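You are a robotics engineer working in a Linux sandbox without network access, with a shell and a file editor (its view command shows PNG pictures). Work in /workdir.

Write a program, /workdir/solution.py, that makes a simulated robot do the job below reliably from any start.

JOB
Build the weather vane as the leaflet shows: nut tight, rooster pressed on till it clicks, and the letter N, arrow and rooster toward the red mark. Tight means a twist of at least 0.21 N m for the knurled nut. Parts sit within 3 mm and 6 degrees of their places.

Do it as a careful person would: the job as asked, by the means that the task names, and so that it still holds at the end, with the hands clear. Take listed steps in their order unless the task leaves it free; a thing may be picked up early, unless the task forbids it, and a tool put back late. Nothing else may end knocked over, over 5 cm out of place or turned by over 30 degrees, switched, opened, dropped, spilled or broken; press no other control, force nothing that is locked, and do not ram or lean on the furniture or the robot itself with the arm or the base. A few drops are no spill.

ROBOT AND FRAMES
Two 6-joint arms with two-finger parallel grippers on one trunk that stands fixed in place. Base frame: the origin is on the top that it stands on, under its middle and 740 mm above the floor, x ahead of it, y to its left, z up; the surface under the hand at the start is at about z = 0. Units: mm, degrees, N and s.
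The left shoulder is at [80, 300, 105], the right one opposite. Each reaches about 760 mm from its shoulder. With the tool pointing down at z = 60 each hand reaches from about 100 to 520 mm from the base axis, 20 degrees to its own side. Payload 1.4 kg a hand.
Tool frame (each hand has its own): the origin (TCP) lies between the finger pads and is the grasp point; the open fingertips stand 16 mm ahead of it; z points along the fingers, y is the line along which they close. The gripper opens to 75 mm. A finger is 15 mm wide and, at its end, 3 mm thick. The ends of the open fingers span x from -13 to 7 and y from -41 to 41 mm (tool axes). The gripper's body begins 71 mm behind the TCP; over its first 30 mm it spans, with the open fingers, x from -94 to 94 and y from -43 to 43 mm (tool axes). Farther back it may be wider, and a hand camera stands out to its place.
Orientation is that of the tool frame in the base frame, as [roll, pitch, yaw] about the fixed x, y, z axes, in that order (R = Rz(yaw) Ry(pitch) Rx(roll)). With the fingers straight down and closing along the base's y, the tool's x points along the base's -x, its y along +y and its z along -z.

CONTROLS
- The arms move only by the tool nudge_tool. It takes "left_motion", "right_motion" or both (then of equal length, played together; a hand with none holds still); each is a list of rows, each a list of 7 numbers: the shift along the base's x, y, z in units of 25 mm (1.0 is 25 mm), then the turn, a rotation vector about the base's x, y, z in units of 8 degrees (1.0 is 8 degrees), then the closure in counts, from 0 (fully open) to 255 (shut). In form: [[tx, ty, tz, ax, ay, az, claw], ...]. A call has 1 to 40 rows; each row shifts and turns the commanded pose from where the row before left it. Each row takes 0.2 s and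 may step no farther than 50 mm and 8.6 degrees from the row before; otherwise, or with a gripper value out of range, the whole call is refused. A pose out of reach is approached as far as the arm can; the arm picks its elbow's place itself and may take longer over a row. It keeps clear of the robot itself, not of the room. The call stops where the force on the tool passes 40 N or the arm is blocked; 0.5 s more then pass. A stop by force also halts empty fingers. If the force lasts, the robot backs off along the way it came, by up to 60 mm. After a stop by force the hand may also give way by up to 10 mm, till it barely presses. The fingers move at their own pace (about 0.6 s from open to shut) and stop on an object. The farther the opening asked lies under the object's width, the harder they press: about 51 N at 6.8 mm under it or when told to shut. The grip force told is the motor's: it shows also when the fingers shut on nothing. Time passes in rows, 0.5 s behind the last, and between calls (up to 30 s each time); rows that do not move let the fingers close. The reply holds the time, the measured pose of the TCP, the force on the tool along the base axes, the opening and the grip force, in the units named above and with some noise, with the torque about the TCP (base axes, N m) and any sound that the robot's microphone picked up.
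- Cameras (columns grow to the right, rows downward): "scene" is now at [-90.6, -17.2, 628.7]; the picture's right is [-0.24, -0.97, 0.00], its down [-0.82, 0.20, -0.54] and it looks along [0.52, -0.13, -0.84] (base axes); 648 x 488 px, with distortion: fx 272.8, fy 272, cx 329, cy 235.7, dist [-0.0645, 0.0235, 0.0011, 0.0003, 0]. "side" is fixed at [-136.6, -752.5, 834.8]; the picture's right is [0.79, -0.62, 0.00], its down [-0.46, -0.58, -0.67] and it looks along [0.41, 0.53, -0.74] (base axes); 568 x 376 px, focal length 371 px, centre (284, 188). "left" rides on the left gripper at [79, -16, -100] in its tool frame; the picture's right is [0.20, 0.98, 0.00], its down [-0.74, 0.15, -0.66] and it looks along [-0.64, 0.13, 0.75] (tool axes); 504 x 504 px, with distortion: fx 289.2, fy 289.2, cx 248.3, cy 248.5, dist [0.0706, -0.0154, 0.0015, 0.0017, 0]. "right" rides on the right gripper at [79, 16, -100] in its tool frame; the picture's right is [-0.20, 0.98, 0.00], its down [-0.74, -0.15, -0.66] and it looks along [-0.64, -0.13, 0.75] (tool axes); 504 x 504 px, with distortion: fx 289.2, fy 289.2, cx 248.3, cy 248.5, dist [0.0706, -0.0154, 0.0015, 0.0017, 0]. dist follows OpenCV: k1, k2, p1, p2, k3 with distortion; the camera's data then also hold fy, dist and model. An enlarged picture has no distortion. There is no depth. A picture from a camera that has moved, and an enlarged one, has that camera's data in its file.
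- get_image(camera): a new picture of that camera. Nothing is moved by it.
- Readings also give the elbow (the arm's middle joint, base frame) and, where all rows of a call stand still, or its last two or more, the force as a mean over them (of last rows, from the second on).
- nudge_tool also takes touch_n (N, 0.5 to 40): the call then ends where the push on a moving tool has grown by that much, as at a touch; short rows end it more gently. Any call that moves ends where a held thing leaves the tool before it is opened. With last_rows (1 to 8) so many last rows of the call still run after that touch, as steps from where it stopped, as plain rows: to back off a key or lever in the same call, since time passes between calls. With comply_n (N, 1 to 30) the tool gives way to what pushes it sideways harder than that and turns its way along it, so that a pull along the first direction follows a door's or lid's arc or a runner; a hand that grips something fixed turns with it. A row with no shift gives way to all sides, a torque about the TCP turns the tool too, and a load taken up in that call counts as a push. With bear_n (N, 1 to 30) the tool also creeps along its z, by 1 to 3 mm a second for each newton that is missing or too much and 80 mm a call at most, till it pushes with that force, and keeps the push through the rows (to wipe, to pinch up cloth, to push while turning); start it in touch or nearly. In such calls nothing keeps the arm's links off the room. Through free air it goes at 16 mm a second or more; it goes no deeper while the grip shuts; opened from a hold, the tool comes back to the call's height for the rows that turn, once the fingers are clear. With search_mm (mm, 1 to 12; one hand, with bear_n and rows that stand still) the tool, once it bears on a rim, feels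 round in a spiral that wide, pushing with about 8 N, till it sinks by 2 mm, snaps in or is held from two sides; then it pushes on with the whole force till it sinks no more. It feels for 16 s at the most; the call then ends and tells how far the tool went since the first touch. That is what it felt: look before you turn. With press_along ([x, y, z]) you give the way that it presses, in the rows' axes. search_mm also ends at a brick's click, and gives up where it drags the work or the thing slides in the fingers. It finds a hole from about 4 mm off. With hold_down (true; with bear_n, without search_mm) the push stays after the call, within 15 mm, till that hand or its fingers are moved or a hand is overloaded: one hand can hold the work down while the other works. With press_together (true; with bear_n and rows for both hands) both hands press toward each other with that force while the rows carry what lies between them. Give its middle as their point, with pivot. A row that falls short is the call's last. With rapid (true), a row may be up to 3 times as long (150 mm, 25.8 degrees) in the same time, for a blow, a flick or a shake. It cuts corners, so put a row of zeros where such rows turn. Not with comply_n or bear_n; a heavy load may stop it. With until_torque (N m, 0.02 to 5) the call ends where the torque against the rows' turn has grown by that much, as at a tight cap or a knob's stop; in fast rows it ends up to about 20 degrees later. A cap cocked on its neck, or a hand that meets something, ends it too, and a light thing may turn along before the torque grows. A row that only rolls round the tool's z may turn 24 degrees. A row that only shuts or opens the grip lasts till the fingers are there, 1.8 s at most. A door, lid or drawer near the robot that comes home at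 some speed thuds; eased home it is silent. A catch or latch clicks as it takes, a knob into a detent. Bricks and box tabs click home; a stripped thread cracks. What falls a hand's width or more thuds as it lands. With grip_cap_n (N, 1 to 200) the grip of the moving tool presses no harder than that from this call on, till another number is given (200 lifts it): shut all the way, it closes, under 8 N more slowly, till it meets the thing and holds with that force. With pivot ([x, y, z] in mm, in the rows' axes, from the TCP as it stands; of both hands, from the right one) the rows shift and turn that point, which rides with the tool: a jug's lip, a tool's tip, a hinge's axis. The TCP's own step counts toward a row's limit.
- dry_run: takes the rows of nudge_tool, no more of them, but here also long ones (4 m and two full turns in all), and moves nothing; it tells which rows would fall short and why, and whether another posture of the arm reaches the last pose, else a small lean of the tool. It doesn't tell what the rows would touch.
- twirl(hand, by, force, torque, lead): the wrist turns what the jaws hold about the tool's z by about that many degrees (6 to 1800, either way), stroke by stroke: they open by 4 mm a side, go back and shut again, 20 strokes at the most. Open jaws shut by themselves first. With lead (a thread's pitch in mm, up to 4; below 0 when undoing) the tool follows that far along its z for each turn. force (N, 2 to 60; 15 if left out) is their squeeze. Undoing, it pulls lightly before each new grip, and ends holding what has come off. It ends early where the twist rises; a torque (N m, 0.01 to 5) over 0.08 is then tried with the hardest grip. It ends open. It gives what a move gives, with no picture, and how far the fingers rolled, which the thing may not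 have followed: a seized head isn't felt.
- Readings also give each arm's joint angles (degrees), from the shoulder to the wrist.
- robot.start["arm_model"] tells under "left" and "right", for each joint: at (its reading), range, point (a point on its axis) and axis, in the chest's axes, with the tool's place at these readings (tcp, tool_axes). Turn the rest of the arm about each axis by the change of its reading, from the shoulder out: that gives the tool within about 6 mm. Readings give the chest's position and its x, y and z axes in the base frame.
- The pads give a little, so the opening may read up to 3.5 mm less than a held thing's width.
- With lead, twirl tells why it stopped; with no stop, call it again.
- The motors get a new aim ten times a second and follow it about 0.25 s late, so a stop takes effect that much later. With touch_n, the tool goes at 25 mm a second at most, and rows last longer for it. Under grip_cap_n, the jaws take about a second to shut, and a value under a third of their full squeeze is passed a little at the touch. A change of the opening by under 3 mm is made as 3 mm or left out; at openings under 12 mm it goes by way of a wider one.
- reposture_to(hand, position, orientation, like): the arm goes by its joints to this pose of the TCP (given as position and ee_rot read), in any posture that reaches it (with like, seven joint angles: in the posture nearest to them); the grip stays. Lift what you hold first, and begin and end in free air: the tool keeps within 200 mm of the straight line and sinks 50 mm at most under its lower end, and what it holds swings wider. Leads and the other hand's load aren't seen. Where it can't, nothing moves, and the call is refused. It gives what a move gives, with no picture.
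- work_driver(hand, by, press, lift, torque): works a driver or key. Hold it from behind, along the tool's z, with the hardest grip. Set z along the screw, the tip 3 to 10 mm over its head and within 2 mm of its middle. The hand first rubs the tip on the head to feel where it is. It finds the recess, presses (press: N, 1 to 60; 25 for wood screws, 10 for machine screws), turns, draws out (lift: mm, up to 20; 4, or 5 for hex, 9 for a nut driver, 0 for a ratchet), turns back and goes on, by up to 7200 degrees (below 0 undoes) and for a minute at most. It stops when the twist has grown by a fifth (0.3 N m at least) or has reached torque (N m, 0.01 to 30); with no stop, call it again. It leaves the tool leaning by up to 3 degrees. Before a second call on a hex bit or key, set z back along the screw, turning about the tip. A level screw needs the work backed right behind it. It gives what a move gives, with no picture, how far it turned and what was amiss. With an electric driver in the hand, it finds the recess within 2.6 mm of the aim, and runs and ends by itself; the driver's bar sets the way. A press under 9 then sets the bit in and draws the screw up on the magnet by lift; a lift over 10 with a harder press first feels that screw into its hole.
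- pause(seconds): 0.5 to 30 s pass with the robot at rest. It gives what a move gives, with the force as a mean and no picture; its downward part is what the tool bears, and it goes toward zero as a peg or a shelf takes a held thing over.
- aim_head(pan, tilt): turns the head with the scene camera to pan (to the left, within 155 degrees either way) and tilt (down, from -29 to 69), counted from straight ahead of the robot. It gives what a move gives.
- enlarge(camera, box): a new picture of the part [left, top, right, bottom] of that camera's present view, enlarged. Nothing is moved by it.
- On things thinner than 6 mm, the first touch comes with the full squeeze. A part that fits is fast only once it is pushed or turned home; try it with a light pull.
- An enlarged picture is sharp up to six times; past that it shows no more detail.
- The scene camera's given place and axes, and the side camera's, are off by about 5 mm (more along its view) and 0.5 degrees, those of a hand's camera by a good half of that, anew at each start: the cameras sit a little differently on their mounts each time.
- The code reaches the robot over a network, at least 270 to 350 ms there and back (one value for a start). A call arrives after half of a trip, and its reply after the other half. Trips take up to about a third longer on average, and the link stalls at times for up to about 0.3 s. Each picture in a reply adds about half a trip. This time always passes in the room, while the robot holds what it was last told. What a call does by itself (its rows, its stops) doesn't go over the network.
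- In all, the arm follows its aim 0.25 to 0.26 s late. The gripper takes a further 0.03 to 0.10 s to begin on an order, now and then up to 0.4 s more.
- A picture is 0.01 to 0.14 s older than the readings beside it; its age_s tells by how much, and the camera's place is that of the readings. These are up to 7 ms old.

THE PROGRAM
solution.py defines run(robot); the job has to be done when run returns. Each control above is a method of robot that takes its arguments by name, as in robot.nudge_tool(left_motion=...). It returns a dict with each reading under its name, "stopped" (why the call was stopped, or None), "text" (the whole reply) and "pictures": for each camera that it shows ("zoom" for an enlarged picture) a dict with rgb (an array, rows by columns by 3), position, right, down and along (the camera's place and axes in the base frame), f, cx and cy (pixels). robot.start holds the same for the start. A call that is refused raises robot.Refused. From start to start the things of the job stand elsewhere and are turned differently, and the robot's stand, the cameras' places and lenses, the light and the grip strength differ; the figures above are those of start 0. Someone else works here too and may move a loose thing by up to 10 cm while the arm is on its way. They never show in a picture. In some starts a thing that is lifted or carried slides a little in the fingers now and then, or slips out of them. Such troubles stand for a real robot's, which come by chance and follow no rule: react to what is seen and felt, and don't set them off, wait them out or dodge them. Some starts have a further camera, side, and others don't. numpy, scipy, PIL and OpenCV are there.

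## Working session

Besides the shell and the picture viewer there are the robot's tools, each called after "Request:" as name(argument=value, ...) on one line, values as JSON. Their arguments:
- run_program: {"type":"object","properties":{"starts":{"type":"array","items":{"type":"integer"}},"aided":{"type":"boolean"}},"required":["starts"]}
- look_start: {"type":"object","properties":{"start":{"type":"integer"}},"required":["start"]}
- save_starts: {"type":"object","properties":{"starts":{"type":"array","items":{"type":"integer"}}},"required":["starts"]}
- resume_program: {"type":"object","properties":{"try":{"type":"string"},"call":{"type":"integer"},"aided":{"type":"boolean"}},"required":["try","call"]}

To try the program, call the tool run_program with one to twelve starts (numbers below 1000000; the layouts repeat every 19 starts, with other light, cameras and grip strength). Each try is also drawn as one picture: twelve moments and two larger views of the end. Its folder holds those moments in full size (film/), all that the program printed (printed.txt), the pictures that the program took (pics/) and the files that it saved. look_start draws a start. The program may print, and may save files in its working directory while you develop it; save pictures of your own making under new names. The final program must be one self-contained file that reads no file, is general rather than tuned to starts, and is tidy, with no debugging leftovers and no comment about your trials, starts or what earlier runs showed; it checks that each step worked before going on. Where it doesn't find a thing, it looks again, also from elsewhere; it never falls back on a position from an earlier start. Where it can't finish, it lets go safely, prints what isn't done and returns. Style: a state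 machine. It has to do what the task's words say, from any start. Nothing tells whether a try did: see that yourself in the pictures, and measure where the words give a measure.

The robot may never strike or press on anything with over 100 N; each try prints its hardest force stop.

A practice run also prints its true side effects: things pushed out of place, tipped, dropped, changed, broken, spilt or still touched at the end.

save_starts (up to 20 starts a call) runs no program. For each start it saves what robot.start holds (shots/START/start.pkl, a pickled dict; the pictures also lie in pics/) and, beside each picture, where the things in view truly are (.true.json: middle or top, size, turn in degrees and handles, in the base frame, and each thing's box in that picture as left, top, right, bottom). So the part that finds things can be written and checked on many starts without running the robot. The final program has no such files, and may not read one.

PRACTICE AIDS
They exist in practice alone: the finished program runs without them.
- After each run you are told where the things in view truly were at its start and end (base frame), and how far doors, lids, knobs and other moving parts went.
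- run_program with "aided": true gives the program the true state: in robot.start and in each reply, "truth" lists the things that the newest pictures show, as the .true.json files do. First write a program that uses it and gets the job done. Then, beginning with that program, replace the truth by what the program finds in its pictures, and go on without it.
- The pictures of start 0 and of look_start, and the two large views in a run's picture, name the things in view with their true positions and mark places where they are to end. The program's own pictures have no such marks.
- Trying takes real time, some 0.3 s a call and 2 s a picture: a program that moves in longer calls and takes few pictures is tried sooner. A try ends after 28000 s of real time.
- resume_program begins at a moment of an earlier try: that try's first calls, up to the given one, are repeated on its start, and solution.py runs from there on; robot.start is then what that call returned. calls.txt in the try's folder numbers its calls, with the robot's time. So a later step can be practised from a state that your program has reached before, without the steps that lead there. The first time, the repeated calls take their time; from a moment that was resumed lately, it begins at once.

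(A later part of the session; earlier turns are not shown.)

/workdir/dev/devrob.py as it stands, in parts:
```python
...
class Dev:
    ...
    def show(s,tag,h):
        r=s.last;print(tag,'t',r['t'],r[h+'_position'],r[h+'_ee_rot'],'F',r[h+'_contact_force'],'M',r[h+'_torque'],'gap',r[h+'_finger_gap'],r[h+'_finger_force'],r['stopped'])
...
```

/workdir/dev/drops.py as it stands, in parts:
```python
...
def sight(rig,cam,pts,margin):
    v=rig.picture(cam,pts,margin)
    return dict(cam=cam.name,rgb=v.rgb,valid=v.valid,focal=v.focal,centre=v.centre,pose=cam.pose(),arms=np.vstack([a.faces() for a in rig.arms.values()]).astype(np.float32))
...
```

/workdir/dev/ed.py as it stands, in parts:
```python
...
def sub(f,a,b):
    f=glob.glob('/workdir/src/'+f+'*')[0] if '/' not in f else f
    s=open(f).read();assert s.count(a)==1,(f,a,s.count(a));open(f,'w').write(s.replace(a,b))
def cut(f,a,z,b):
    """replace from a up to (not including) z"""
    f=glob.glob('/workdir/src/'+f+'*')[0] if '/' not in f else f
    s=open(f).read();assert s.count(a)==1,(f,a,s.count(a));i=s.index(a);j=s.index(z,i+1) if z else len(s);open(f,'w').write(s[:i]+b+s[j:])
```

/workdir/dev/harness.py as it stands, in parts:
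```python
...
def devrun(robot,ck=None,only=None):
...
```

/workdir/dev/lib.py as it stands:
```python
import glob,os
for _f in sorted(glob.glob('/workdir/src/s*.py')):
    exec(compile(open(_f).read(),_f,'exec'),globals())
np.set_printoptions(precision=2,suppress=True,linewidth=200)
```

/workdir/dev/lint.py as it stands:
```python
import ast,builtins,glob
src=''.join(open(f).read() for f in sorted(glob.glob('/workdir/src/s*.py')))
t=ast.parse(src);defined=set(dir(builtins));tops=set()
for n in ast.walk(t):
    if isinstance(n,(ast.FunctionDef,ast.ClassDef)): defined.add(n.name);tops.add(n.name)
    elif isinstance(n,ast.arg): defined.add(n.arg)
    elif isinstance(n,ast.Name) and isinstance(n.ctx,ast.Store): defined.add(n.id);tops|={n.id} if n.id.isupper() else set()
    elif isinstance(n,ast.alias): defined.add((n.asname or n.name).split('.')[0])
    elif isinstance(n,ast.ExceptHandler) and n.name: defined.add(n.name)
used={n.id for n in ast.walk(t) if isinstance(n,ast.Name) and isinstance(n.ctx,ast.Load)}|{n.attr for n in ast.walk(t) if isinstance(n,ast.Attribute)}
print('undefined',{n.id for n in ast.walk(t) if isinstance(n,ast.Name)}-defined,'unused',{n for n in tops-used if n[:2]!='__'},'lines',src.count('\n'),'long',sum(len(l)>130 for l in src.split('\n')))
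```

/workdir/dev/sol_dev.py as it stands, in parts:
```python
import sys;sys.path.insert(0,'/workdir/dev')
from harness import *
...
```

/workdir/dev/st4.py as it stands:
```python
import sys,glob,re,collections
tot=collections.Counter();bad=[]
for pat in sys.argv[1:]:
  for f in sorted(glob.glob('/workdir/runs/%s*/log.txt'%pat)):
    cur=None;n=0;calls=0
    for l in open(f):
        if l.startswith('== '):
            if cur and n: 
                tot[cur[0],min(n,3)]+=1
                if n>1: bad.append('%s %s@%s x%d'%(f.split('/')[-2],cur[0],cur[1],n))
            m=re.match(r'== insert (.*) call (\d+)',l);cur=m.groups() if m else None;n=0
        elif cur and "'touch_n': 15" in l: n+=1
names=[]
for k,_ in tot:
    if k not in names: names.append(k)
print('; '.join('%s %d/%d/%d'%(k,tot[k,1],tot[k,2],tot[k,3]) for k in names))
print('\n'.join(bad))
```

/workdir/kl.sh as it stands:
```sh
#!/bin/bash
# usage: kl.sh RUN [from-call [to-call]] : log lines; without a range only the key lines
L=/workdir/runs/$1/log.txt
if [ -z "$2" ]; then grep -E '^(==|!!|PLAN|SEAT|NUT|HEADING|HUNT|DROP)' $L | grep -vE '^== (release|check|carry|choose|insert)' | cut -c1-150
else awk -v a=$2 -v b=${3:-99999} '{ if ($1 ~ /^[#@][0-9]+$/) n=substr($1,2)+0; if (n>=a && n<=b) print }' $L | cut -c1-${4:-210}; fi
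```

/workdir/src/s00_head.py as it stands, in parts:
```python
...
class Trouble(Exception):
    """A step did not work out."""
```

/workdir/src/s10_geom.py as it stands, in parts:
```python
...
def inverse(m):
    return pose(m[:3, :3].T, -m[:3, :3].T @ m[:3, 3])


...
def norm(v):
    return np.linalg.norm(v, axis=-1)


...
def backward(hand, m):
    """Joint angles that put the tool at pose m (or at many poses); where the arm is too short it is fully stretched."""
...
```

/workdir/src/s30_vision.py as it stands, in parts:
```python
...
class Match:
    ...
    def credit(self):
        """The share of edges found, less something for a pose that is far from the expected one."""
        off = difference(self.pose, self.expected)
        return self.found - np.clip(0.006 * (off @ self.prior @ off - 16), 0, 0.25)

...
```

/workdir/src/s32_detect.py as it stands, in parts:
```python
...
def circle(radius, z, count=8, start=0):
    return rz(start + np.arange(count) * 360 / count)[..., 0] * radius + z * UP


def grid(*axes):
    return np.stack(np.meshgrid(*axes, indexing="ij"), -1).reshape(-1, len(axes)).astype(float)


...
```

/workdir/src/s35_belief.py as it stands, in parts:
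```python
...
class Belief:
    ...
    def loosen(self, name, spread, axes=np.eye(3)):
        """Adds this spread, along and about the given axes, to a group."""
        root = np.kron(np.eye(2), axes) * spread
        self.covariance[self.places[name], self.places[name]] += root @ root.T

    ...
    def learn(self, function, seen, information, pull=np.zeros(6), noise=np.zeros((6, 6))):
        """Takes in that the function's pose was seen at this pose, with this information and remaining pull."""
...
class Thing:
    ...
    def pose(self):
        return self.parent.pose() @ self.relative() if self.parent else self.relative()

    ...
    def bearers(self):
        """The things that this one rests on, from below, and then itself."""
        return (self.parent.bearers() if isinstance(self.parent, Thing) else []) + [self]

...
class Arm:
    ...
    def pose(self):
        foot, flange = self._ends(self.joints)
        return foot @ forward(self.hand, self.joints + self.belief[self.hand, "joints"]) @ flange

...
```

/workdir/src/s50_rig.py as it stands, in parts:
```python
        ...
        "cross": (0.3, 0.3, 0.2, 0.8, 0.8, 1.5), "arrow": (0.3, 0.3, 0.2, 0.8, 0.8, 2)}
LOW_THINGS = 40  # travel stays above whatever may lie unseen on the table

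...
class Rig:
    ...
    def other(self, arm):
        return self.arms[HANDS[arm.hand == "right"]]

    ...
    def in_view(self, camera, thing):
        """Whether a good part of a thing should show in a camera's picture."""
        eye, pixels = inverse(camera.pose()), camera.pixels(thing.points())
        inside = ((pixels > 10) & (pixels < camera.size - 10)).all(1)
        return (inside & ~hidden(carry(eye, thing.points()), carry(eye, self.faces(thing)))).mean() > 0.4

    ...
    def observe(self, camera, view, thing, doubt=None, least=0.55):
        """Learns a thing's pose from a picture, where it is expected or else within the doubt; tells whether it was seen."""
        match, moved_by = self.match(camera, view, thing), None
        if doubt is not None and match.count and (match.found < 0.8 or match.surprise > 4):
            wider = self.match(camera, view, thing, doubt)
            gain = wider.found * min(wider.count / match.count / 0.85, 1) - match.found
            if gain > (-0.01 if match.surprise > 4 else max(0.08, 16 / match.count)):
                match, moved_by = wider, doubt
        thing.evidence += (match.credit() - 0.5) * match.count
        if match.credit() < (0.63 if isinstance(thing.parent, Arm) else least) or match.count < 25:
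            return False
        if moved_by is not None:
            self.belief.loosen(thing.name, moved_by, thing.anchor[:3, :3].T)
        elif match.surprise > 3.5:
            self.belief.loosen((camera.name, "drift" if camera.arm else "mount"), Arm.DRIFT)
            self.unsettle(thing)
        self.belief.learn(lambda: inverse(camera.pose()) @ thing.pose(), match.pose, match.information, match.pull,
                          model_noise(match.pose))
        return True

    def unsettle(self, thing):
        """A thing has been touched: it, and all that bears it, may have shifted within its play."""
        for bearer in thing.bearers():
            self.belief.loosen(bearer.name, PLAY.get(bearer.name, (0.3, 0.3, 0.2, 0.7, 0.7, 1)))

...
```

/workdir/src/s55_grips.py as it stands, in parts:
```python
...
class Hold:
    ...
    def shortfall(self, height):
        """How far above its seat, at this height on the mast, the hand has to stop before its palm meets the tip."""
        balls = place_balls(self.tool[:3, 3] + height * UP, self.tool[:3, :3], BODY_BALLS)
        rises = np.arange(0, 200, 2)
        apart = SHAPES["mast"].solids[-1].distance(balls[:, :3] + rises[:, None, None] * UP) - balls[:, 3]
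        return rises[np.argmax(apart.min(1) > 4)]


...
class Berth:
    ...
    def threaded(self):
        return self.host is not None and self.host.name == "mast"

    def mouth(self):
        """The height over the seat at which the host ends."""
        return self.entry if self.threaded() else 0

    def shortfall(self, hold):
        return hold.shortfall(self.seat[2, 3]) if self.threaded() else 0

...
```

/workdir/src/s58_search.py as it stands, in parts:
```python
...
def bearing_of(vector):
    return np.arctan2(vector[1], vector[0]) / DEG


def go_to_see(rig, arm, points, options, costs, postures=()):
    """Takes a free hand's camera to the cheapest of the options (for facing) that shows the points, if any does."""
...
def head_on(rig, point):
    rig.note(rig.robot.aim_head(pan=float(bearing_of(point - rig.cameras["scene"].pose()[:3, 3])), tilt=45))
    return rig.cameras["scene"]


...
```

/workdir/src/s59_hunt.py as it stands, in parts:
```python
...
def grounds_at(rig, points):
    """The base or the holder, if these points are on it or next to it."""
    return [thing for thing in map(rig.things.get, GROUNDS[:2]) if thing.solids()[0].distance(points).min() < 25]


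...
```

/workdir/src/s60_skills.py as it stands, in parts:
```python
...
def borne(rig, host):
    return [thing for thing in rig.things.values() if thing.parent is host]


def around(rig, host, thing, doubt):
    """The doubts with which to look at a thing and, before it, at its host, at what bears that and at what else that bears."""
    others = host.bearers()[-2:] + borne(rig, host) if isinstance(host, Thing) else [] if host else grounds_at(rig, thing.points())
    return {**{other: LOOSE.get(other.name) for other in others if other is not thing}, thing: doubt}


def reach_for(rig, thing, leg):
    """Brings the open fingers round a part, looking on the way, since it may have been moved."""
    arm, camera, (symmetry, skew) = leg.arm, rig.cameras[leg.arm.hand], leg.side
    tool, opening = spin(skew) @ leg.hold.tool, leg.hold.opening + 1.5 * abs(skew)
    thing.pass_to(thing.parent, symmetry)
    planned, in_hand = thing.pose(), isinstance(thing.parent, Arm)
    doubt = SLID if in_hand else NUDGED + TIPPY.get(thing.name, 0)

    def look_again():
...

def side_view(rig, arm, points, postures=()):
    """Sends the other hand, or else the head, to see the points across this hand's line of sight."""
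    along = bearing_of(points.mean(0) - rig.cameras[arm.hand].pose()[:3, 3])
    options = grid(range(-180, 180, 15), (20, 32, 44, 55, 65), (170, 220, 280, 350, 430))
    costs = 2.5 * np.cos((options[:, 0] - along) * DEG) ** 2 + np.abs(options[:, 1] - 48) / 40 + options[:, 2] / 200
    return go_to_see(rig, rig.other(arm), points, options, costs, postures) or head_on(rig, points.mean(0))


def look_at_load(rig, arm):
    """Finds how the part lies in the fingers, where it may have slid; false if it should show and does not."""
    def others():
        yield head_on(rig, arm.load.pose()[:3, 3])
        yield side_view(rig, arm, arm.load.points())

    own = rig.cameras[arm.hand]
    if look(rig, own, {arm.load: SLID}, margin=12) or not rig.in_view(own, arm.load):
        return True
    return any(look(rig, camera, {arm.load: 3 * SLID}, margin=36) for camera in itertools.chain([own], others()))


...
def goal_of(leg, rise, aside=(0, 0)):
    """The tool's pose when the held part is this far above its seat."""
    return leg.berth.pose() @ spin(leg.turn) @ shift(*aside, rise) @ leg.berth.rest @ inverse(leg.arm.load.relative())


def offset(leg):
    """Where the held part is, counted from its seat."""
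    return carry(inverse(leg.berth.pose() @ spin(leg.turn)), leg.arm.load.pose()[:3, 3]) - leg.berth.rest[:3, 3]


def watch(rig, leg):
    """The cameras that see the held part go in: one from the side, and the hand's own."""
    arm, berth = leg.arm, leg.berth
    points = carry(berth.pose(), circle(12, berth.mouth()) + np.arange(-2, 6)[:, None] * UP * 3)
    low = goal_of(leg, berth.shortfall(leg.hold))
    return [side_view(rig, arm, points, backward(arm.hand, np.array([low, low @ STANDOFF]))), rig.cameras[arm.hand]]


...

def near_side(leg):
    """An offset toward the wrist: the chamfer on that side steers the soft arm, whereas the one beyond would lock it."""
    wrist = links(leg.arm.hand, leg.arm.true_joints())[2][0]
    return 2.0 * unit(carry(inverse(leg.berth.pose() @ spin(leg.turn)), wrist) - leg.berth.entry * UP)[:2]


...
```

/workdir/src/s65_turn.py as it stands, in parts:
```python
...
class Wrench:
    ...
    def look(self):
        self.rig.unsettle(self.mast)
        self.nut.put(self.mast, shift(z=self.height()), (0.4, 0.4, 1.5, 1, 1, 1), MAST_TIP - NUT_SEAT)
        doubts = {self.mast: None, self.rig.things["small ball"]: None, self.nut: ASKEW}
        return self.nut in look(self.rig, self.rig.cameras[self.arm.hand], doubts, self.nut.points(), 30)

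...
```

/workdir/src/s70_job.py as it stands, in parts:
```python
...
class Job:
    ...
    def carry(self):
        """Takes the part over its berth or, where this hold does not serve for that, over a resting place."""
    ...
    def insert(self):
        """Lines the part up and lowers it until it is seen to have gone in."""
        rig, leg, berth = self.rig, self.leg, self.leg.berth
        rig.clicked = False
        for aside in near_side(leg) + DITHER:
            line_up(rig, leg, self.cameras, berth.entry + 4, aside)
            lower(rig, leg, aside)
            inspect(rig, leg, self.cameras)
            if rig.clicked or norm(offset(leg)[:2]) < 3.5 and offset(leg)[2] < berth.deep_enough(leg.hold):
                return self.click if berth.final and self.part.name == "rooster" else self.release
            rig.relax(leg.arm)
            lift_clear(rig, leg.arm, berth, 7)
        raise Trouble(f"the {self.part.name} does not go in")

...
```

```bash
cd /workdir && cat dev/ed.py && cat > /tmp/e.py <<'E'
import sys;sys.path.insert(0,'/workdir/dev')
from ed import *
sub('s50','''LOW_THINGS = 40 ''','''ADRIFT = np.array([3, 3, 3, 0.8, 0.8, 1.5])  # how far from where it is expected even a thing that cannot be moved may show
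LOW_THINGS = 40 ''')
cut('s50','        match, moved_by = self.match(camera, view, thing), None','        self.belief.learn(lambda: inverse(camera.pose()) @ thing.pose()','''        match, widened = self.match(camera, view, thing), False
        if match.count > (100 if doubt is None else 0) and (match.found < 0.8 or match.surprise > 4):
            wider = self.match(camera, view, thing, ADRIFT if doubt is None else doubt)
            gain = wider.found * min(wider.count / match.count / 0.85, 1) - match.found
            if gain > (-0.01 if match.surprise > 4 else max(0.08, 16 / match.count)) and (doubt is not None or wider.found > 0.68):
                match, widened = wider, True
        thing.evidence += (match.credit() - 0.5) * match.count
        if match.credit() < (0.63 if isinstance(thing.parent, Arm) else least) or match.count < 25:
            return False
        if widened and doubt is not None:
            self.belief.loosen(thing.name, doubt, thing.anchor[:3, :3].T)
        elif match.surprise > 3.5:
            times = min(match.surprise / 3.5, 2)
            self.belief.loosen((camera.name, "drift" if camera.arm else "mount"), np.multiply(Arm.DRIFT, times))
            self.unsettle(thing, times)
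''')
sub('s50','def unsettle(self, thing):','def unsettle(self, thing, times=1):')
sub('s50','self.belief.loosen(bearer.name, PLAY.get(bearer.name, (0.3, 0.3, 0.2, 0.7, 0.7, 1)))','self.belief.loosen(bearer.name, np.multiply(PLAY.get(bearer.name, (0.3, 0.3, 0.2, 0.7, 0.7, 1)), times))')
cut('s60','def around(','def reach_for','''def around(rig, host, thing, doubt):
    """The doubts with which to look at a thing and, before it, at its host, at what bears that and at what else that bears.

    The slim mast, whose edges are easily mistaken, comes after the others.
    """
    if isinstance(host, Thing):
        others = sorted(host.bearers()[-2:] + borne(rig, host), key=lambda other: other.name == "mast")
    else:
        others = [] if host else grounds_at(rig, thing.points())
    return {**{other: LOOSE.get(other.name) for other in others if other is not thing}, thing: doubt}


''')
cut('s60','def side_view(','def look_at_load','''def side_view(rig, arm, points, postures=(), angle=90):
    """Sends the other hand, or else the head, to see the points at this angle to this hand's line of sight."""
    best = bearing_of(points.mean(0) - rig.cameras[arm.hand].pose()[:3, 3]) + angle
    options = grid(range(-180, 180, 15), (20, 32, 44, 55, 65), (170, 220, 280, 350, 430))
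    costs = 2.5 * np.sin((options[:, 0] - best) * DEG) ** 2 + np.abs(options[:, 1] - 48) / 40 + options[:, 2] / 200
    return go_to_see(rig, rig.other(arm), points, options, costs, postures) or head_on(rig, points.mean(0))


''')
cut('s60','def watch(','def near_side','''def glance(rig, leg, camera, wide=1):
    """One look at the held part together with what it goes on; returns what was seen."""
    thing = leg.arm.load
    points = carry(thing.pose(), np.vstack([circle(15, -35), circle(15, 40)]))
    return set(look(rig, camera, around(rig, leg.berth.host, thing, SLID * wide), points, 20 * wide))


def watch(rig, leg):
    """The cameras that see the held part go in: one from the side, and the hand's own.

    Where the hand's own shows nothing but the part, the other hand first looks in its stead.
    """
    arm, berth, own = leg.arm, leg.berth, rig.cameras[leg.arm.hand]
    points = carry(berth.pose(), circle(12, berth.mouth()) + np.arange(-2, 6)[:, None] * UP * 3)
    low = goal_of(leg, berth.shortfall(leg.hold))
    postures = backward(arm.hand, np.array([low, low @ STANDOFF]))
    if glance(rig, leg, own) <= {arm.load}:
        glance(rig, leg, side_view(rig, arm, points, postures, 0))
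    return [side_view(rig, arm, points, postures), own]


def inspect(rig, leg, cameras):
    """Looks at the held part together with what it goes on, and more widely if either fails to show.

    The mast, which cannot have been moved, may be hidden or show only by what sits on it.
    """
    thing, host = leg.arm.load, leg.berth.host
    seen, marks, missed = set(), {host, *borne(rig, host)} if leg.berth.threaded() else {host}, False
    for wide in (1, 3):
        for camera in cameras if wide == 1 else cameras + [head_on(rig, thing.pose()[:3, 3])]:
            shown = glance(rig, leg, camera, wide)
            missed |= thing not in shown and rig.in_view(camera, thing)
            seen |= shown
        if thing in seen and seen & marks and not missed:
            return
    for needed in [thing] if leg.berth.threaded() else [thing, host]:
        if needed not in seen:
            raise Trouble(f"the {needed.name} is not to be seen")


''')
sub('s70','norm(offset(leg)[:2]) < 3.5 and','norm(offset(leg)[:2]) < 5 and')
E
python3 /tmp/e.py; python3 dev/lint.py; cat src/s65_turn.py; grep -n "side_view\|watch(" src/*.py
```

```text
import glob
def sub(f,a,b):
    f=glob.glob('/workdir/src/'+f+'*')[0] if '/' not in f else f
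    s=open(f).read();assert s.count(a)==1,(f,a,s.count(a));open(f,'w').write(s.replace(a,b))
def cut(f,a,z,b):
    """replace from a up to (not including) z"""
    f=glob.glob('/workdir/src/'+f+'*')[0] if '/' not in f else f
    s=open(f).read();assert s.count(a)==1,(f,a,s.count(a));i=s.index(a);j=s.index(z,i+1) if z else len(s);open(f,'w').write(s[:i]+b+s[j:])
undefined set() unused set() lines 2962 long 11
# ---------------------------------------------------------------- tightening the nut

NUT_SEAT, NUT_PITCH = 135.7, 1.25
NUT_HOLDS = holds("nut", heights(9), [0], range(14, 54, 4), [12], 30.7, 14, 30)
TIGHT = 0.38  # N m beyond the arm's friction


def heading_on_base(rig, thing):
    return heading(inverse(rig.things["base"].pose()) @ thing.pose())


def plan_strokes(rig):
    """The arm, the hold and the ends of the longest arc through which a hand can turn the nut."""
    mast, turns = rig.things["mast"], np.arange(0, 360, 5)
    solids = rig.solids(mast, rig.things["nut"], rig.things["small ball"])
    best, most = None, 0
    for arm, hold in itertools.product(rig.arms.values(), NUT_HOLDS):
        low, high = (about(mast.pose() @ shift(z=z), turns, hold.tool) for z in (NUT_SEAT, NUT_SEAT + 8))
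        clear = Space(arm.hand, round(hold.opening), solids).clearance(backward(arm.hand, low))
        good = (np.minimum(arm.room(low), arm.room(high)) > 5) & (clear > 8)
        length = -5
        for k in range(2 * len(turns)):
            length = length + 5 if good[k % len(turns)] else -5
            if length >= 40 and (worth := min(length, 130) - 40 * hold.cost) > most:
                spare = max(length - 110, 0) / 2
                best, most = (arm, hold, 5 * k - spare, 5 * k - length + spare), worth
    if best is None:
        raise Trouble("no hand can turn the nut")
    return best


class Wrench:
    """A hand that turns the nut clockwise, stroke by stroke, from the first angle to the last."""

    def __init__(self, rig):
        self.rig, self.nut, self.mast = rig, rig.things["nut"], rig.things["mast"]
        self.arm, self.hold, self.first, self.last = plan_strokes(rig)
        self.friction = [0.05]

    def height(self):
        return self.nut.relative()[2, 3]

    def arc(self, *angles):
        return about(self.mast.pose() @ shift(z=self.height()), np.linspace(angles[0], angles[-1], 16), self.hold.tool)

    def angle(self):
        middle = (self.first + self.last) / 2
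        return middle + wrap(heading(inverse(self.mast.pose()) @ self.arm.pose() @ inverse(self.hold.tool)) - middle)

    def look(self):
        self.rig.unsettle(self.mast)
        self.nut.put(self.mast, shift(z=self.height()), (0.4, 0.4, 1.5, 1, 1, 1), MAST_TIP - NUT_SEAT)
        doubts = {self.mast: None, self.rig.things["small ball"]: None, self.nut: ASKEW}
        return self.nut in look(self.rig, self.rig.cameras[self.arm.hand], doubts, self.nut.points(), 30)

    def come(self):
        middle = (self.first + self.last) / 2
        park(self.rig, self.rig.other(self.arm))
        self.rig.travel(self.arm, self.arc(middle)[0] @ shift(z=-35), self.hold.opening)
        if not self.look():
            self.nut.lost = True
            raise Trouble("the nut is not to be seen on the mast")
        self.rig.glide(self.arm, self.arc(middle)[0], mm=10)

    def open_at(self, angle):
        self.rig.grip(self.arm, self.hold.opening)
        self.rig.glide(self.arm, *self.arc(self.angle(), angle), mm=30, degrees=8)

    def shut(self, force):
        self.rig.grip(self.arm, 0, grip_cap_n=force)
        if abs(self.arm.gap - self.hold.width + 1) > 4:
            self.rig.grip(self.arm, self.hold.opening)
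            raise Trouble("the fingers missed the nut")

    def stroke(self, sink):
        """One light stroke that bears down a little; tells whether the nut resisted."""
        self.shut(30)
        poses = [shift(z=-sink * min(k / 5, 1)) @ where for k, where in enumerate(self.arc(self.first, self.last))]
        stopped = self.rig.push(self.arm, *poses, degrees=7, until_torque=0.15)["stopped"]
        self.nut.anchor = shift(z=NUT_PITCH * (self.angle() - self.first) / 360) @ self.nut.anchor
        if not stopped:
            self.friction.append(self.arm.torque[2])
        return bool(stopped)

    def pull(self):
        """Turns on in small steps with the hardest grip; returns the greatest twist that the nut took."""
        self.rig.settle(self.arm, self.arc(self.first)[0], 1)
        self.shut(200)
        friction, most = max(np.median(self.friction), 0), 0
        for angle in np.arange(self.first - 3, self.last, -3):
            self.rig.play(self.arm, [self.arm.reading_for(self.arc(angle)[0])] * 3)
            most = max(most, self.arm.torque[2] - friction)
            if most > TIGHT or self.arm.torque[2] - friction < most - 0.12:
                break
        self.rig.relax(self.arm)
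        return most

    def square_up(self):
        """Eases the whole vane back through the play of the mast in its socket, until the cross lies square to the base."""
        rig, cross = self.rig, self.rig.things["cross"]
        doubts = {self.mast.parent: None, cross: SWUNG / 3, **dict.fromkeys(borne(rig, cross))}
        for _ in range(4):
            rig.belief.loosen("mast", SWUNG / 4)
            for camera in (head_on(rig, cross.pose()[:3, 3]), rig.cameras[self.arm.hand]):
                look(rig, camera, doubts)
            if abs(off := heading_on_base(rig, cross)) < 0.7:
                return
            rig.settle(self.arm, self.arc(self.angle())[0])
            self.shut(30)
            rig.push(self.arm, *self.arc(self.angle(), self.angle() - np.clip(off, -6, 6)), degrees=1)
            self.mast.anchor = self.mast.anchor @ spin(-off)
            rig.grip(self.arm, self.hold.opening)

    def leave(self):
        self.rig.glide(self.arm, self.arm.pose() @ shift(z=-35), mm=10)


def tighten(rig):
    wrench, pulls = Wrench(rig), [0]
    wrench.come()
    resisted = False
    for turned in np.arange(0, 12 * 360, wrench.first - wrench.last):
        wrench.open_at(wrench.first)
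        if resisted or turned % 500 < wrench.first - wrench.last:
            wrench.look()
        if resisted and wrench.height() < NUT_SEAT + 1.8:
            pulls.append(wrench.pull())
        else:
            resisted = wrench.stroke(2.5 if wrench.height() > PARTS["nut"].seat[2, 3] - 1 else 0.8)
        if tight := max(pulls) > (TIGHT if len(pulls) < 4 else 0.27):
            break
    wrench.open_at((wrench.first + wrench.last) / 2)
    wrench.square_up()
    wrench.leave()
    if not tight:
        raise Trouble("the nut does not come tight")


# ---------------------------------------------------------------- pressing the rooster on and turning the arrow

def press(rig, arm):
    """Presses the held part straight down, ever harder, until it clicks; the joints' aims lead so that it stays upright."""
    start, force = backward(arm.hand, arm.aim), 0
    lead = give(arm.hand, start, arm.load.relative()[:3, 3])
    while not rig.clicked and force < 30 and joint_room(arm.hand, start + lead * force) > -3:
        rig.play(arm, [forward(arm.hand, start + lead * (force + more)) for more in (0.75, 1.5, 1.5, 1.5)])
        force += 1.5


@functools.lru_cache
def prods(way):
    """Tool poses, in the arrow's frame, at which the shut fingertips touch one of its fins to turn it this way (1 or -1)."""
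    solids = SHAPES["arrow"].solids + [solid.at(PARTS["rooster"].seat) for solid in SHAPES["rooster"].solids]
    balls, found = hand_balls("right", 0), []
    for x, slant, tilt in grid((-88, 102), range(-90, 91, 30), (25, 35, 45, 57, 70)):
        tool = tool_pose((x, 0, 21), 90 * way * np.sign(x) + slant, tilt) @ shift(z=-14)
        tools = about(np.eye(4), -way * np.arange(0, 12, 0.2), tool)
        centres = place_balls(tools[:, :3, 3], tools[:, :3, :3], balls)[..., :3]
        apart = np.min([solid.distance(centres) for solid in solids], 0) - balls[:, 3]
        touch = np.argmax(apart.min(1) > 0)
        if touch and apart[touch, balls[:, 2] < -40].min() > 6:
            found.append(tools[touch])
    return np.array(found)


def plan_swing(rig, angle):
    """The arm and the tool poses of the push that turns the arrow farthest toward this angle."""
    arrow, way = rig.things["arrow"], np.sign(angle)
    turning = [thing for thing in rig.things.values() if arrow in thing.bearers()]
    angles = np.r_[-12 * way, -6 * way, np.linspace(0, angle, int(abs(angle) / 6) + 2)]
    where, still = arrow.pose(), rig.solids(*turning)
    rooms = [still + [solid.at(where @ spin(turn) @ inverse(where)) for thing in turning for solid in thing.solids()]
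             for turn in angles[2:]]
    poses = about(where, angles, prods(way)[:, None])
    best, most = (None, None), 0
    for arm in rig.arms.values():
        slack = np.minimum.accumulate(arm.room(poses), 1)[:, 2:]
        bounds = np.where(slack > 4, np.abs(angles[2:]) + np.minimum(slack, 20), 0)
        for k in np.argsort(-bounds.max(1)):
            if bounds[k].max() <= most:
                break
            joints, clear = backward(arm.hand, poses[k]), np.inf
            for n in np.flatnonzero(bounds[k]):
                clear = min(clear, Space(arm.hand, 0, still).clearance(joints[n + 2])[0],
                            3 * Space(arm.hand, 0, rooms[n]).clearance(joints[n])[0])
                if clear < 12:
                    break
                if n and (worth := bounds[k, n] - max(30 - clear, 0)) > most:
                    best, most = (arm, poses[k, :n + 3]), worth
    return best


def swing(rig, wanted, slack):
    """Turns the arrow on its pin until its heading on the base is the wanted one."""
    arrow = rig.things["arrow"]
    for _ in range(10):
        off = wrap(wanted - heading_on_base(rig, arrow))
        if abs(off) < slack:
            return
        arm, poses = plan_swing(rig, off)
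        if arm is None:
            arm, poses = plan_swing(rig, off - 360 * np.sign(off))
        if arm is None:
            raise Trouble("no hand reaches the arrow")
        park(rig, rig.other(arm))
        tools = inverse(arrow.pose()) @ poses
        rig.travel(arm, poses[0], 0)
        look(rig, rig.cameras[arm.hand], around(rig, arrow.parent, arrow, SWUNG), arrow.points())
        before = arrow.pose()
        rig.settle(arm, before @ tools[1], 1)
        rig.push(arm, *before @ tools[2:], mm=6, degrees=3.5)
        turned = heading(inverse(before) @ arm.pose() @ inverse(tools[2]))
        arrow.put(arrow.parent, arrow.relative() @ spin(turned), (0.5, 0.5, 0.3, 1, 1, 4), arrow.entry)
        rig.unsettle(arrow.parent)
        rig.glide(arm, about(arrow.pose(), [-10 * np.sign(turned)], inverse(arrow.pose()) @ arm.pose())[0], mm=10)
        if not confirm(rig, arrow, [rig.cameras[arm.hand]]):
            raise Trouble("the arrow is not to be seen on the mast")
    raise Trouble("the arrow does not stay at its heading")


src/s60_skills.py:103:def side_view(rig, arm, points, postures=(), angle=90):
src/s60_skills.py:115:        yield side_view(rig, arm, arm.load.points())
src/s60_skills.py:154:def watch(rig, leg):
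src/s60_skills.py:164:        glance(rig, leg, side_view(rig, arm, points, postures, 0))
src/s60_skills.py:165:    return [side_view(rig, arm, points, postures), own]
src/s70_job.py:154:        self.cameras = watch(rig, self.leg) if self.leg.berth.host else [rig.cameras[arm.hand]]
```

```bash
cd /workdir && cat dev/sol_dev.py; cat > solution.py <<'E'
import sys;sys.path.insert(0,'/workdir/dev')
from harness import *
def run(robot):
    devrun(robot,None,['mast','sleeve','large ball','cross','S','N'])
E
rm -rf runs/039*/m runs/040*/m runs/039*/ov runs/040*/ov runs/039*/ck* runs/040*/ck* runs/039*/pics runs/040*/pics; du -sh .; awk 'length>130{print FILENAME": "FNR": "$0}' src/*.py
```

```text
import sys;sys.path.insert(0,'/workdir/dev')
from harness import *
def run(robot):
    devrun(robot)
3.5G	.
src/s25_parts.py: 10:     "N": outline("-15 5.7 -12 4.3 -9 5.7 -9 30.3 9.6 5.5 12 4.3 15 5.7 15 40.9 12 42.3 9 40.9 9 16.3 -9.6 41.1 -12 42.3 -15 40.9"),
src/s25_parts.py: 110:                     (rectangle(43, 7, -12, side * (gap / 2 + 3)), -19), (rectangle(15, 4, -1, side * (gap / 2 + 1.6)), 16)], BLACK)
src/s32_detect.py: 43:                        probes(WOOD, -3, np.vstack([grid((-100, 30, 70, 180), 45, 0), grid((-195, -110, -40, 45, 125), 240, 0)]), SHEET)),
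src/s35_belief.py: 180:         return joint_room(self.hand, backward(self.hand, inverse(foot) @ poses @ inverse(flange)) - self.belief[self.hand, "joints"])
src/s40_plan.py: 123:         vias = start + (goal - start) * random.uniform(0.1, 0.9, (500, 1)) + random.normal(size=(500, 6)) * random.uniform(3, 35, (500, 1))
src/s50_rig.py: 116:             readings += eased([forward(arm.hand, joints) for joints in np.linspace(a, b, int(np.abs(b - a).max() / 3) + 2)], *speed)
src/s50_rig.py: 171:             if gain > (-0.01 if match.surprise > 4 else max(0.08, 16 / match.count)) and (doubt is not None or wider.found > 0.68):
src/s55_grips.py: 126:          awkward=all_round(7.9, (0, 0, 40), (22.1, 64, 19.5, 12), (0, 39, 32, 90), (0, -7, 14, 0), (0, 3, 25.9, 0)), skews=(-8, -4, 4, 8)))}
src/s55_grips.py: 284:     return np.array([tool_pose((x, y * SIDE[hand], z), yaw * SIDE[hand], tilt) @ spin(roll) for x, y, z, yaw, tilt, roll in options])
src/s55_grips.py: 381:         yield from (best_hand_over(self.rig, self.source, self.places(berth), self.solids()) for berth in berths[:12:3] + berths[1:2])
src/s59_hunt.py: 113:     yield from close_views(rig, site.extent, (0, 0, distance + 20), *grid((-55, 55), 20, distance), *grid((-70, 70), -35, distance))
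```

Request:
run_program(starts=[113,109,108,103])

```text
start 113: the program ran to its end; ended at 641 s after 344 calls; force stops 0; side effects: none; picture: runs/042_start113/film.png
truly, at the start (base frame, mm): vane mast middle [273.0, 5.0, 115.0], turned -117.0 degrees; spacer sleeve middle [529.0, -118.0, 13.0], turned -41.0 degrees; large copper ball middle [282.0, -243.0, 25.0], turned 118.0 degrees; compass cross middle [457.0, -420.0, 12.0], turned 110.0 degrees; north letter middle [242.0, 144.0, 41.0], turned -117.0 degrees; east letter middle [188.0, 37.0, 41.0], turned -117.0 degrees; south letter middle [269.0, 197.0, 41.0], turned -117.0 degrees; west letter middle [215.0, 91.0, 41.0], turned -117.0 degrees; small copper ball middle [137.0, -525.0, 16.0], turned -39.0 degrees; vane arrow middle [588.0, 49.0, 23.0], turned -96.0 degrees; knurled nut middle [98.0, -460.0, 7.0], turned 101.0 degrees; copper rooster middle [336.0, 129.0, 70.0], turned -117.0 degrees; letter holder middle [269.0, 97.0, 22.0], turned -117.0 degrees; arrow stand middle [500.0, 70.0, 16.0], turned -90.0 degrees; weather vane leaflet middle [707.0, -441.0, 133.0], turned -92.0 degrees; porch watering can middle [740.0, 200.0, 151.0], turned -85.0 degrees
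truly, at the end (base frame, mm): vane mast middle [390.0, -200.0, 128.0], turned -180.0 degrees; spacer sleeve middle [391.0, -200.0, 74.0], turned -14.0 degrees; large copper ball middle [390.0, -200.0, 111.0], turned 75.0 degrees; compass cross middle [391.0, -200.0, 148.0], turned 90.0 degrees; north letter middle [391.0, -285.0, 169.0], turned -90.0 degrees; east letter middle [188.0, 37.0, 41.0], turned -117.0 degrees; south letter middle [390.0, -115.0, 170.0], turned -89.0 degrees; west letter middle [215.0, 91.0, 41.0], turned -117.0 degrees; small copper ball middle [137.0, -525.0, 16.0], turned -39.0 degrees; vane arrow middle [588.0, 49.0, 23.0], turned -96.0 degrees; knurled nut middle [98.0, -460.0, 7.0], turned 101.0 degrees; copper rooster middle [336.0, 129.0, 70.0], turned -117.0 degrees
base -90.1 calls 344 real 1001

start 109: the program ran to its end; ended at 785 s after 396 calls; force stops 0; side effects: none; picture: runs/042_start109/film.png
truly, at the start (base frame, mm): vane mast middle [351.0, 228.0, 115.0], turned -98.0 degrees; spacer sleeve middle [192.0, -322.0, 13.0], turned 118.0 degrees; large copper ball middle [246.0, -30.0, 25.0], turned 71.0 degrees; compass cross middle [475.0, -335.0, 12.0], turned -13.0 degrees; north letter middle [276.0, 349.0, 41.0], turned -98.0 degrees; east letter middle [260.0, 230.0, 41.0], turned -98.0 degrees; south letter middle [284.0, 408.0, 41.0], turned -98.0 degrees; west letter middle [268.0, 289.0, 41.0], turned -98.0 degrees; small copper ball middle [93.0, -85.0, 16.0], turned -118.0 degrees; vane arrow middle [517.0, 82.0, 26.0], turned -148.0 degrees; knurled nut middle [320.0, -363.0, 7.0], turned 169.0 degrees; copper rooster middle [369.0, 366.0, 70.0], turned -98.0 degrees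; letter holder middle [317.0, 313.0, 22.0], turned -98.0 degrees; arrow stand middle [523.0, 218.0, 16.0], turned -110.0 degrees; weather vane leaflet middle [705.0, -299.0, 133.0], turned -88.0 degrees; porch watering can middle [740.0, 400.0, 151.0], turned -85.0 degrees
truly, at the end (base frame, mm): vane mast middle [390.0, 0.0, 128.0], turned -179.0 degrees; spacer sleeve middle [390.0, 0.0, 74.0], turned 165.0 degrees; large copper ball middle [390.0, 0.0, 111.0], turned 59.0 degrees; compass cross middle [390.0, 0.0, 148.0], turned 1.0 degrees; north letter middle [391.0, -85.0, 169.0], turned -89.0 degrees; east letter middle [261.0, 230.0, 41.0], turned -98.0 degrees; south letter middle [389.0, 85.0, 170.0], turned -88.0 degrees; west letter middle [268.0, 289.0, 41.0], turned -98.0 degrees; small copper ball middle [93.0, -85.0, 16.0], turned -118.0 degrees; vane arrow middle [517.0, 82.0, 26.0], turned -148.0 degrees; knurled nut middle [320.0, -363.0, 7.0], turned 169.0 degrees; copper rooster middle [369.0, 366.0, 70.0], turned -98.0 degrees; letter holder middle [317.0, 313.0, 22.0], turned -98.0 degrees
pick: the large ball is not where it was
base -89.3 calls 396 real 1345

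start 108: the program ran to its end; ended at 665 s after 322 calls; force stops 0; side effects: none; picture: runs/042_start108/film.png
truly, at the start (base frame, mm): vane mast middle [388.0, 126.0, 115.0], turned -81.0 degrees; spacer sleeve middle [307.0, -465.0, 13.0], turned -149.0 degrees; large copper ball middle [433.0, -286.0, 25.0], turned -65.0 degrees; compass cross middle [183.0, -98.0, 12.0], turned -19.0 degrees; north letter middle [282.0, 220.0, 41.0], turned -81.0 degrees; east letter middle [301.0, 102.0, 41.0], turned -81.0 degrees; south letter middle [272.0, 279.0, 41.0], turned -81.0 degrees; west letter middle [291.0, 161.0, 41.0], turned -81.0 degrees; small copper ball middle [251.0, -287.0, 16.0], turned 75.0 degrees; vane arrow middle [506.0, -12.0, 23.0], turned 103.0 degrees; knurled nut middle [399.0, -424.0, 7.0], turned -104.0 degrees; copper rooster middle [366.0, 263.0, 70.0], turned -81.0 degrees; letter holder middle [331.0, 198.0, 22.0], turned -81.0 degrees; arrow stand middle [500.0, 170.0, 16.0], turned -90.0 degrees; weather vane leaflet middle [669.0, -374.0, 133.0], turned -85.0 degrees; porch watering can middle [740.0, 300.0, 151.0], turned -85.0 degrees
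truly, at the end (base frame, mm): vane mast middle [390.0, -100.0, 128.0], turned -91.0 degrees; spacer sleeve middle [390.0, -100.0, 74.0], turned -112.0 degrees; large copper ball middle [389.0, -100.0, 111.0], turned -15.0 degrees; compass cross middle [390.0, -100.0, 148.0], turned -1.0 degrees; north letter middle [390.0, -185.0, 169.0], turned -91.0 degrees; east letter middle [301.0, 102.0, 41.0], turned -81.0 degrees; south letter middle [391.0, -15.0, 170.0], turned -90.0 degrees; west letter middle [291.0, 161.0, 41.0], turned -81.0 degrees; small copper ball middle [251.0, -287.0, 16.0], turned 75.0 degrees; vane arrow middle [506.0, -12.0, 23.0], turned 103.0 degrees; knurled nut middle [399.0, -424.0, 7.0], turned -104.0 degrees; copper rooster middle [366.0, 263.0, 70.0], turned -81.0 degrees; letter holder middle [331.0, 197.0, 22.0], turned -81.0 degrees
pick: the sleeve is not where it was
pick: the N slipped out of the fingers
base -89.0 calls 322 real 996

start 103: the program ran to its end; ended at 590 s after 288 calls; force stops 0; side effects: none; picture: runs/042_start103/film.png
truly, at the start (base frame, mm): vane mast middle [366.0, 111.0, 115.0], turned -84.0 degrees; spacer sleeve middle [389.0, -513.0, 13.0], turned -149.0 degrees; large copper ball middle [171.0, -436.0, 25.0], turned 154.0 degrees; compass cross middle [452.0, -281.0, 12.0], turned -39.0 degrees; north letter middle [265.0, 211.0, 41.0], turned -84.0 degrees; east letter middle [278.0, 92.0, 41.0], turned -84.0 degrees; south letter middle [258.0, 270.0, 41.0], turned -84.0 degrees; west letter middle [271.0, 151.0, 41.0], turned -84.0 degrees; small copper ball middle [154.0, -322.0, 16.0], turned 61.0 degrees; vane arrow middle [315.0, 12.0, 23.0], turned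 -176.0 degrees; knurled nut middle [253.0, -275.0, 7.0], turned -66.0 degrees; copper rooster middle [351.0, 250.0, 70.0], turned -84.0 degrees; letter holder middle [313.0, 186.0, 22.0], turned -84.0 degrees; arrow stand middle [500.0, 170.0, 16.0], turned -90.0 degrees; weather vane leaflet middle [698.0, -452.0, 133.0], turned -90.0 degrees; porch watering can middle [740.0, 300.0, 151.0], turned -85.0 degrees
truly, at the end (base frame, mm): vane mast middle [390.0, -100.0, 128.0], turned -180.0 degrees; spacer sleeve middle [390.0, -100.0, 74.0], turned -85.0 degrees; large copper ball middle [390.0, -100.0, 111.0], turned -62.0 degrees; compass cross middle [391.0, -100.0, 148.0], turned 0.0 degrees; north letter middle [391.0, -185.0, 169.0], turned -90.0 degrees; east letter middle [278.0, 92.0, 41.0], turned -84.0 degrees; south letter middle [390.0, -15.0, 170.0], turned -90.0 degrees; west letter middle [271.0, 151.0, 41.0], turned -84.0 degrees; small copper ball middle [154.0, -322.0, 16.0], turned 61.0 degrees; vane arrow middle [315.0, 12.0, 23.0], turned -176.0 degrees; knurled nut middle [253.0, -275.0, 7.0], turned -66.0 degrees; copper rooster middle [351.0, 250.0, 70.0], turned -84.0 degrees; letter holder middle [313.0, 186.0, 22.0], turned -84.0 degrees
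base -90.4 calls 288 real 865
```

```bash
cd /workdir && python3 dev/st4.py 042; for r in runs/042*; do echo $r; ./kl.sh $(basename $r) | grep -E '^(==|!!)' | cut -c1-60 | tr '\n' ';' | sed 's/== //g; s/ real[0-9]*//g'; echo; done
```

```text
mast 4/0/0; sleeve 4/0/0; large ball 3/0/1; cross 4/0/0; S 5/0/0; N 5/1/0
042_start109 large ball@131 x4
042_start109 N@331 x2
runs/042_start103
wake mast call 0 t0;survey mast call 2 t6;pick mast call 72 t139;pick sleeve call 102 t200;pick large ball call 134 t287;pick cross call 173 t378;pick S call 205 t444;pick N call 249 t516;finish - call 285 t579;
runs/042_start108
wake mast call 0 t0;survey mast call 2 t7;pick mast call 52 t89;pick sleeve call 86 t162;!! TROUBLE pick sleeve call 94 Trouble('the sleeve is not wh;recover sleeve call 94 t201;find sleeve call 96 t204;pick sleeve call 105 t231;pick large ball call 151 t334;pick cross call 188 t402;set_down cross call 201 t433;pick cross call 209 t442;pick S call 246 t511;pick N call 272 t562;!! TROUBLE pick N call 281 Trouble('the N slipped out of the;recover N call 281 t584;find N call 283 t586;pick N call 285 t586;finish - call 319 t655;
runs/042_start109
wake mast call 0 t0;survey mast call 2 t7;pick mast call 36 t70;pick sleeve call 68 t129;pick large ball call 102 t224;!! TROUBLE pick large ball call 106 Trouble('the large ball ;recover large ball call 106 t234;find large ball call 108 t238;pick large ball call 117 t270;pick cross call 221 t468;pick S call 254 t533;pick N call 283 t588;pick N call 313 t648;finish - call 393 t772;
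runs/042_start113
wake mast call 0 t0;survey mast call 2 t6;pick mast call 57 t109;pick sleeve call 90 t166;pick large ball call 122 t252;pick cross call 154 t313;pick S call 198 t390;pick S call 238 t457;pick N call 268 t509;pick N call 313 t577;finish - call 341 t630;
```

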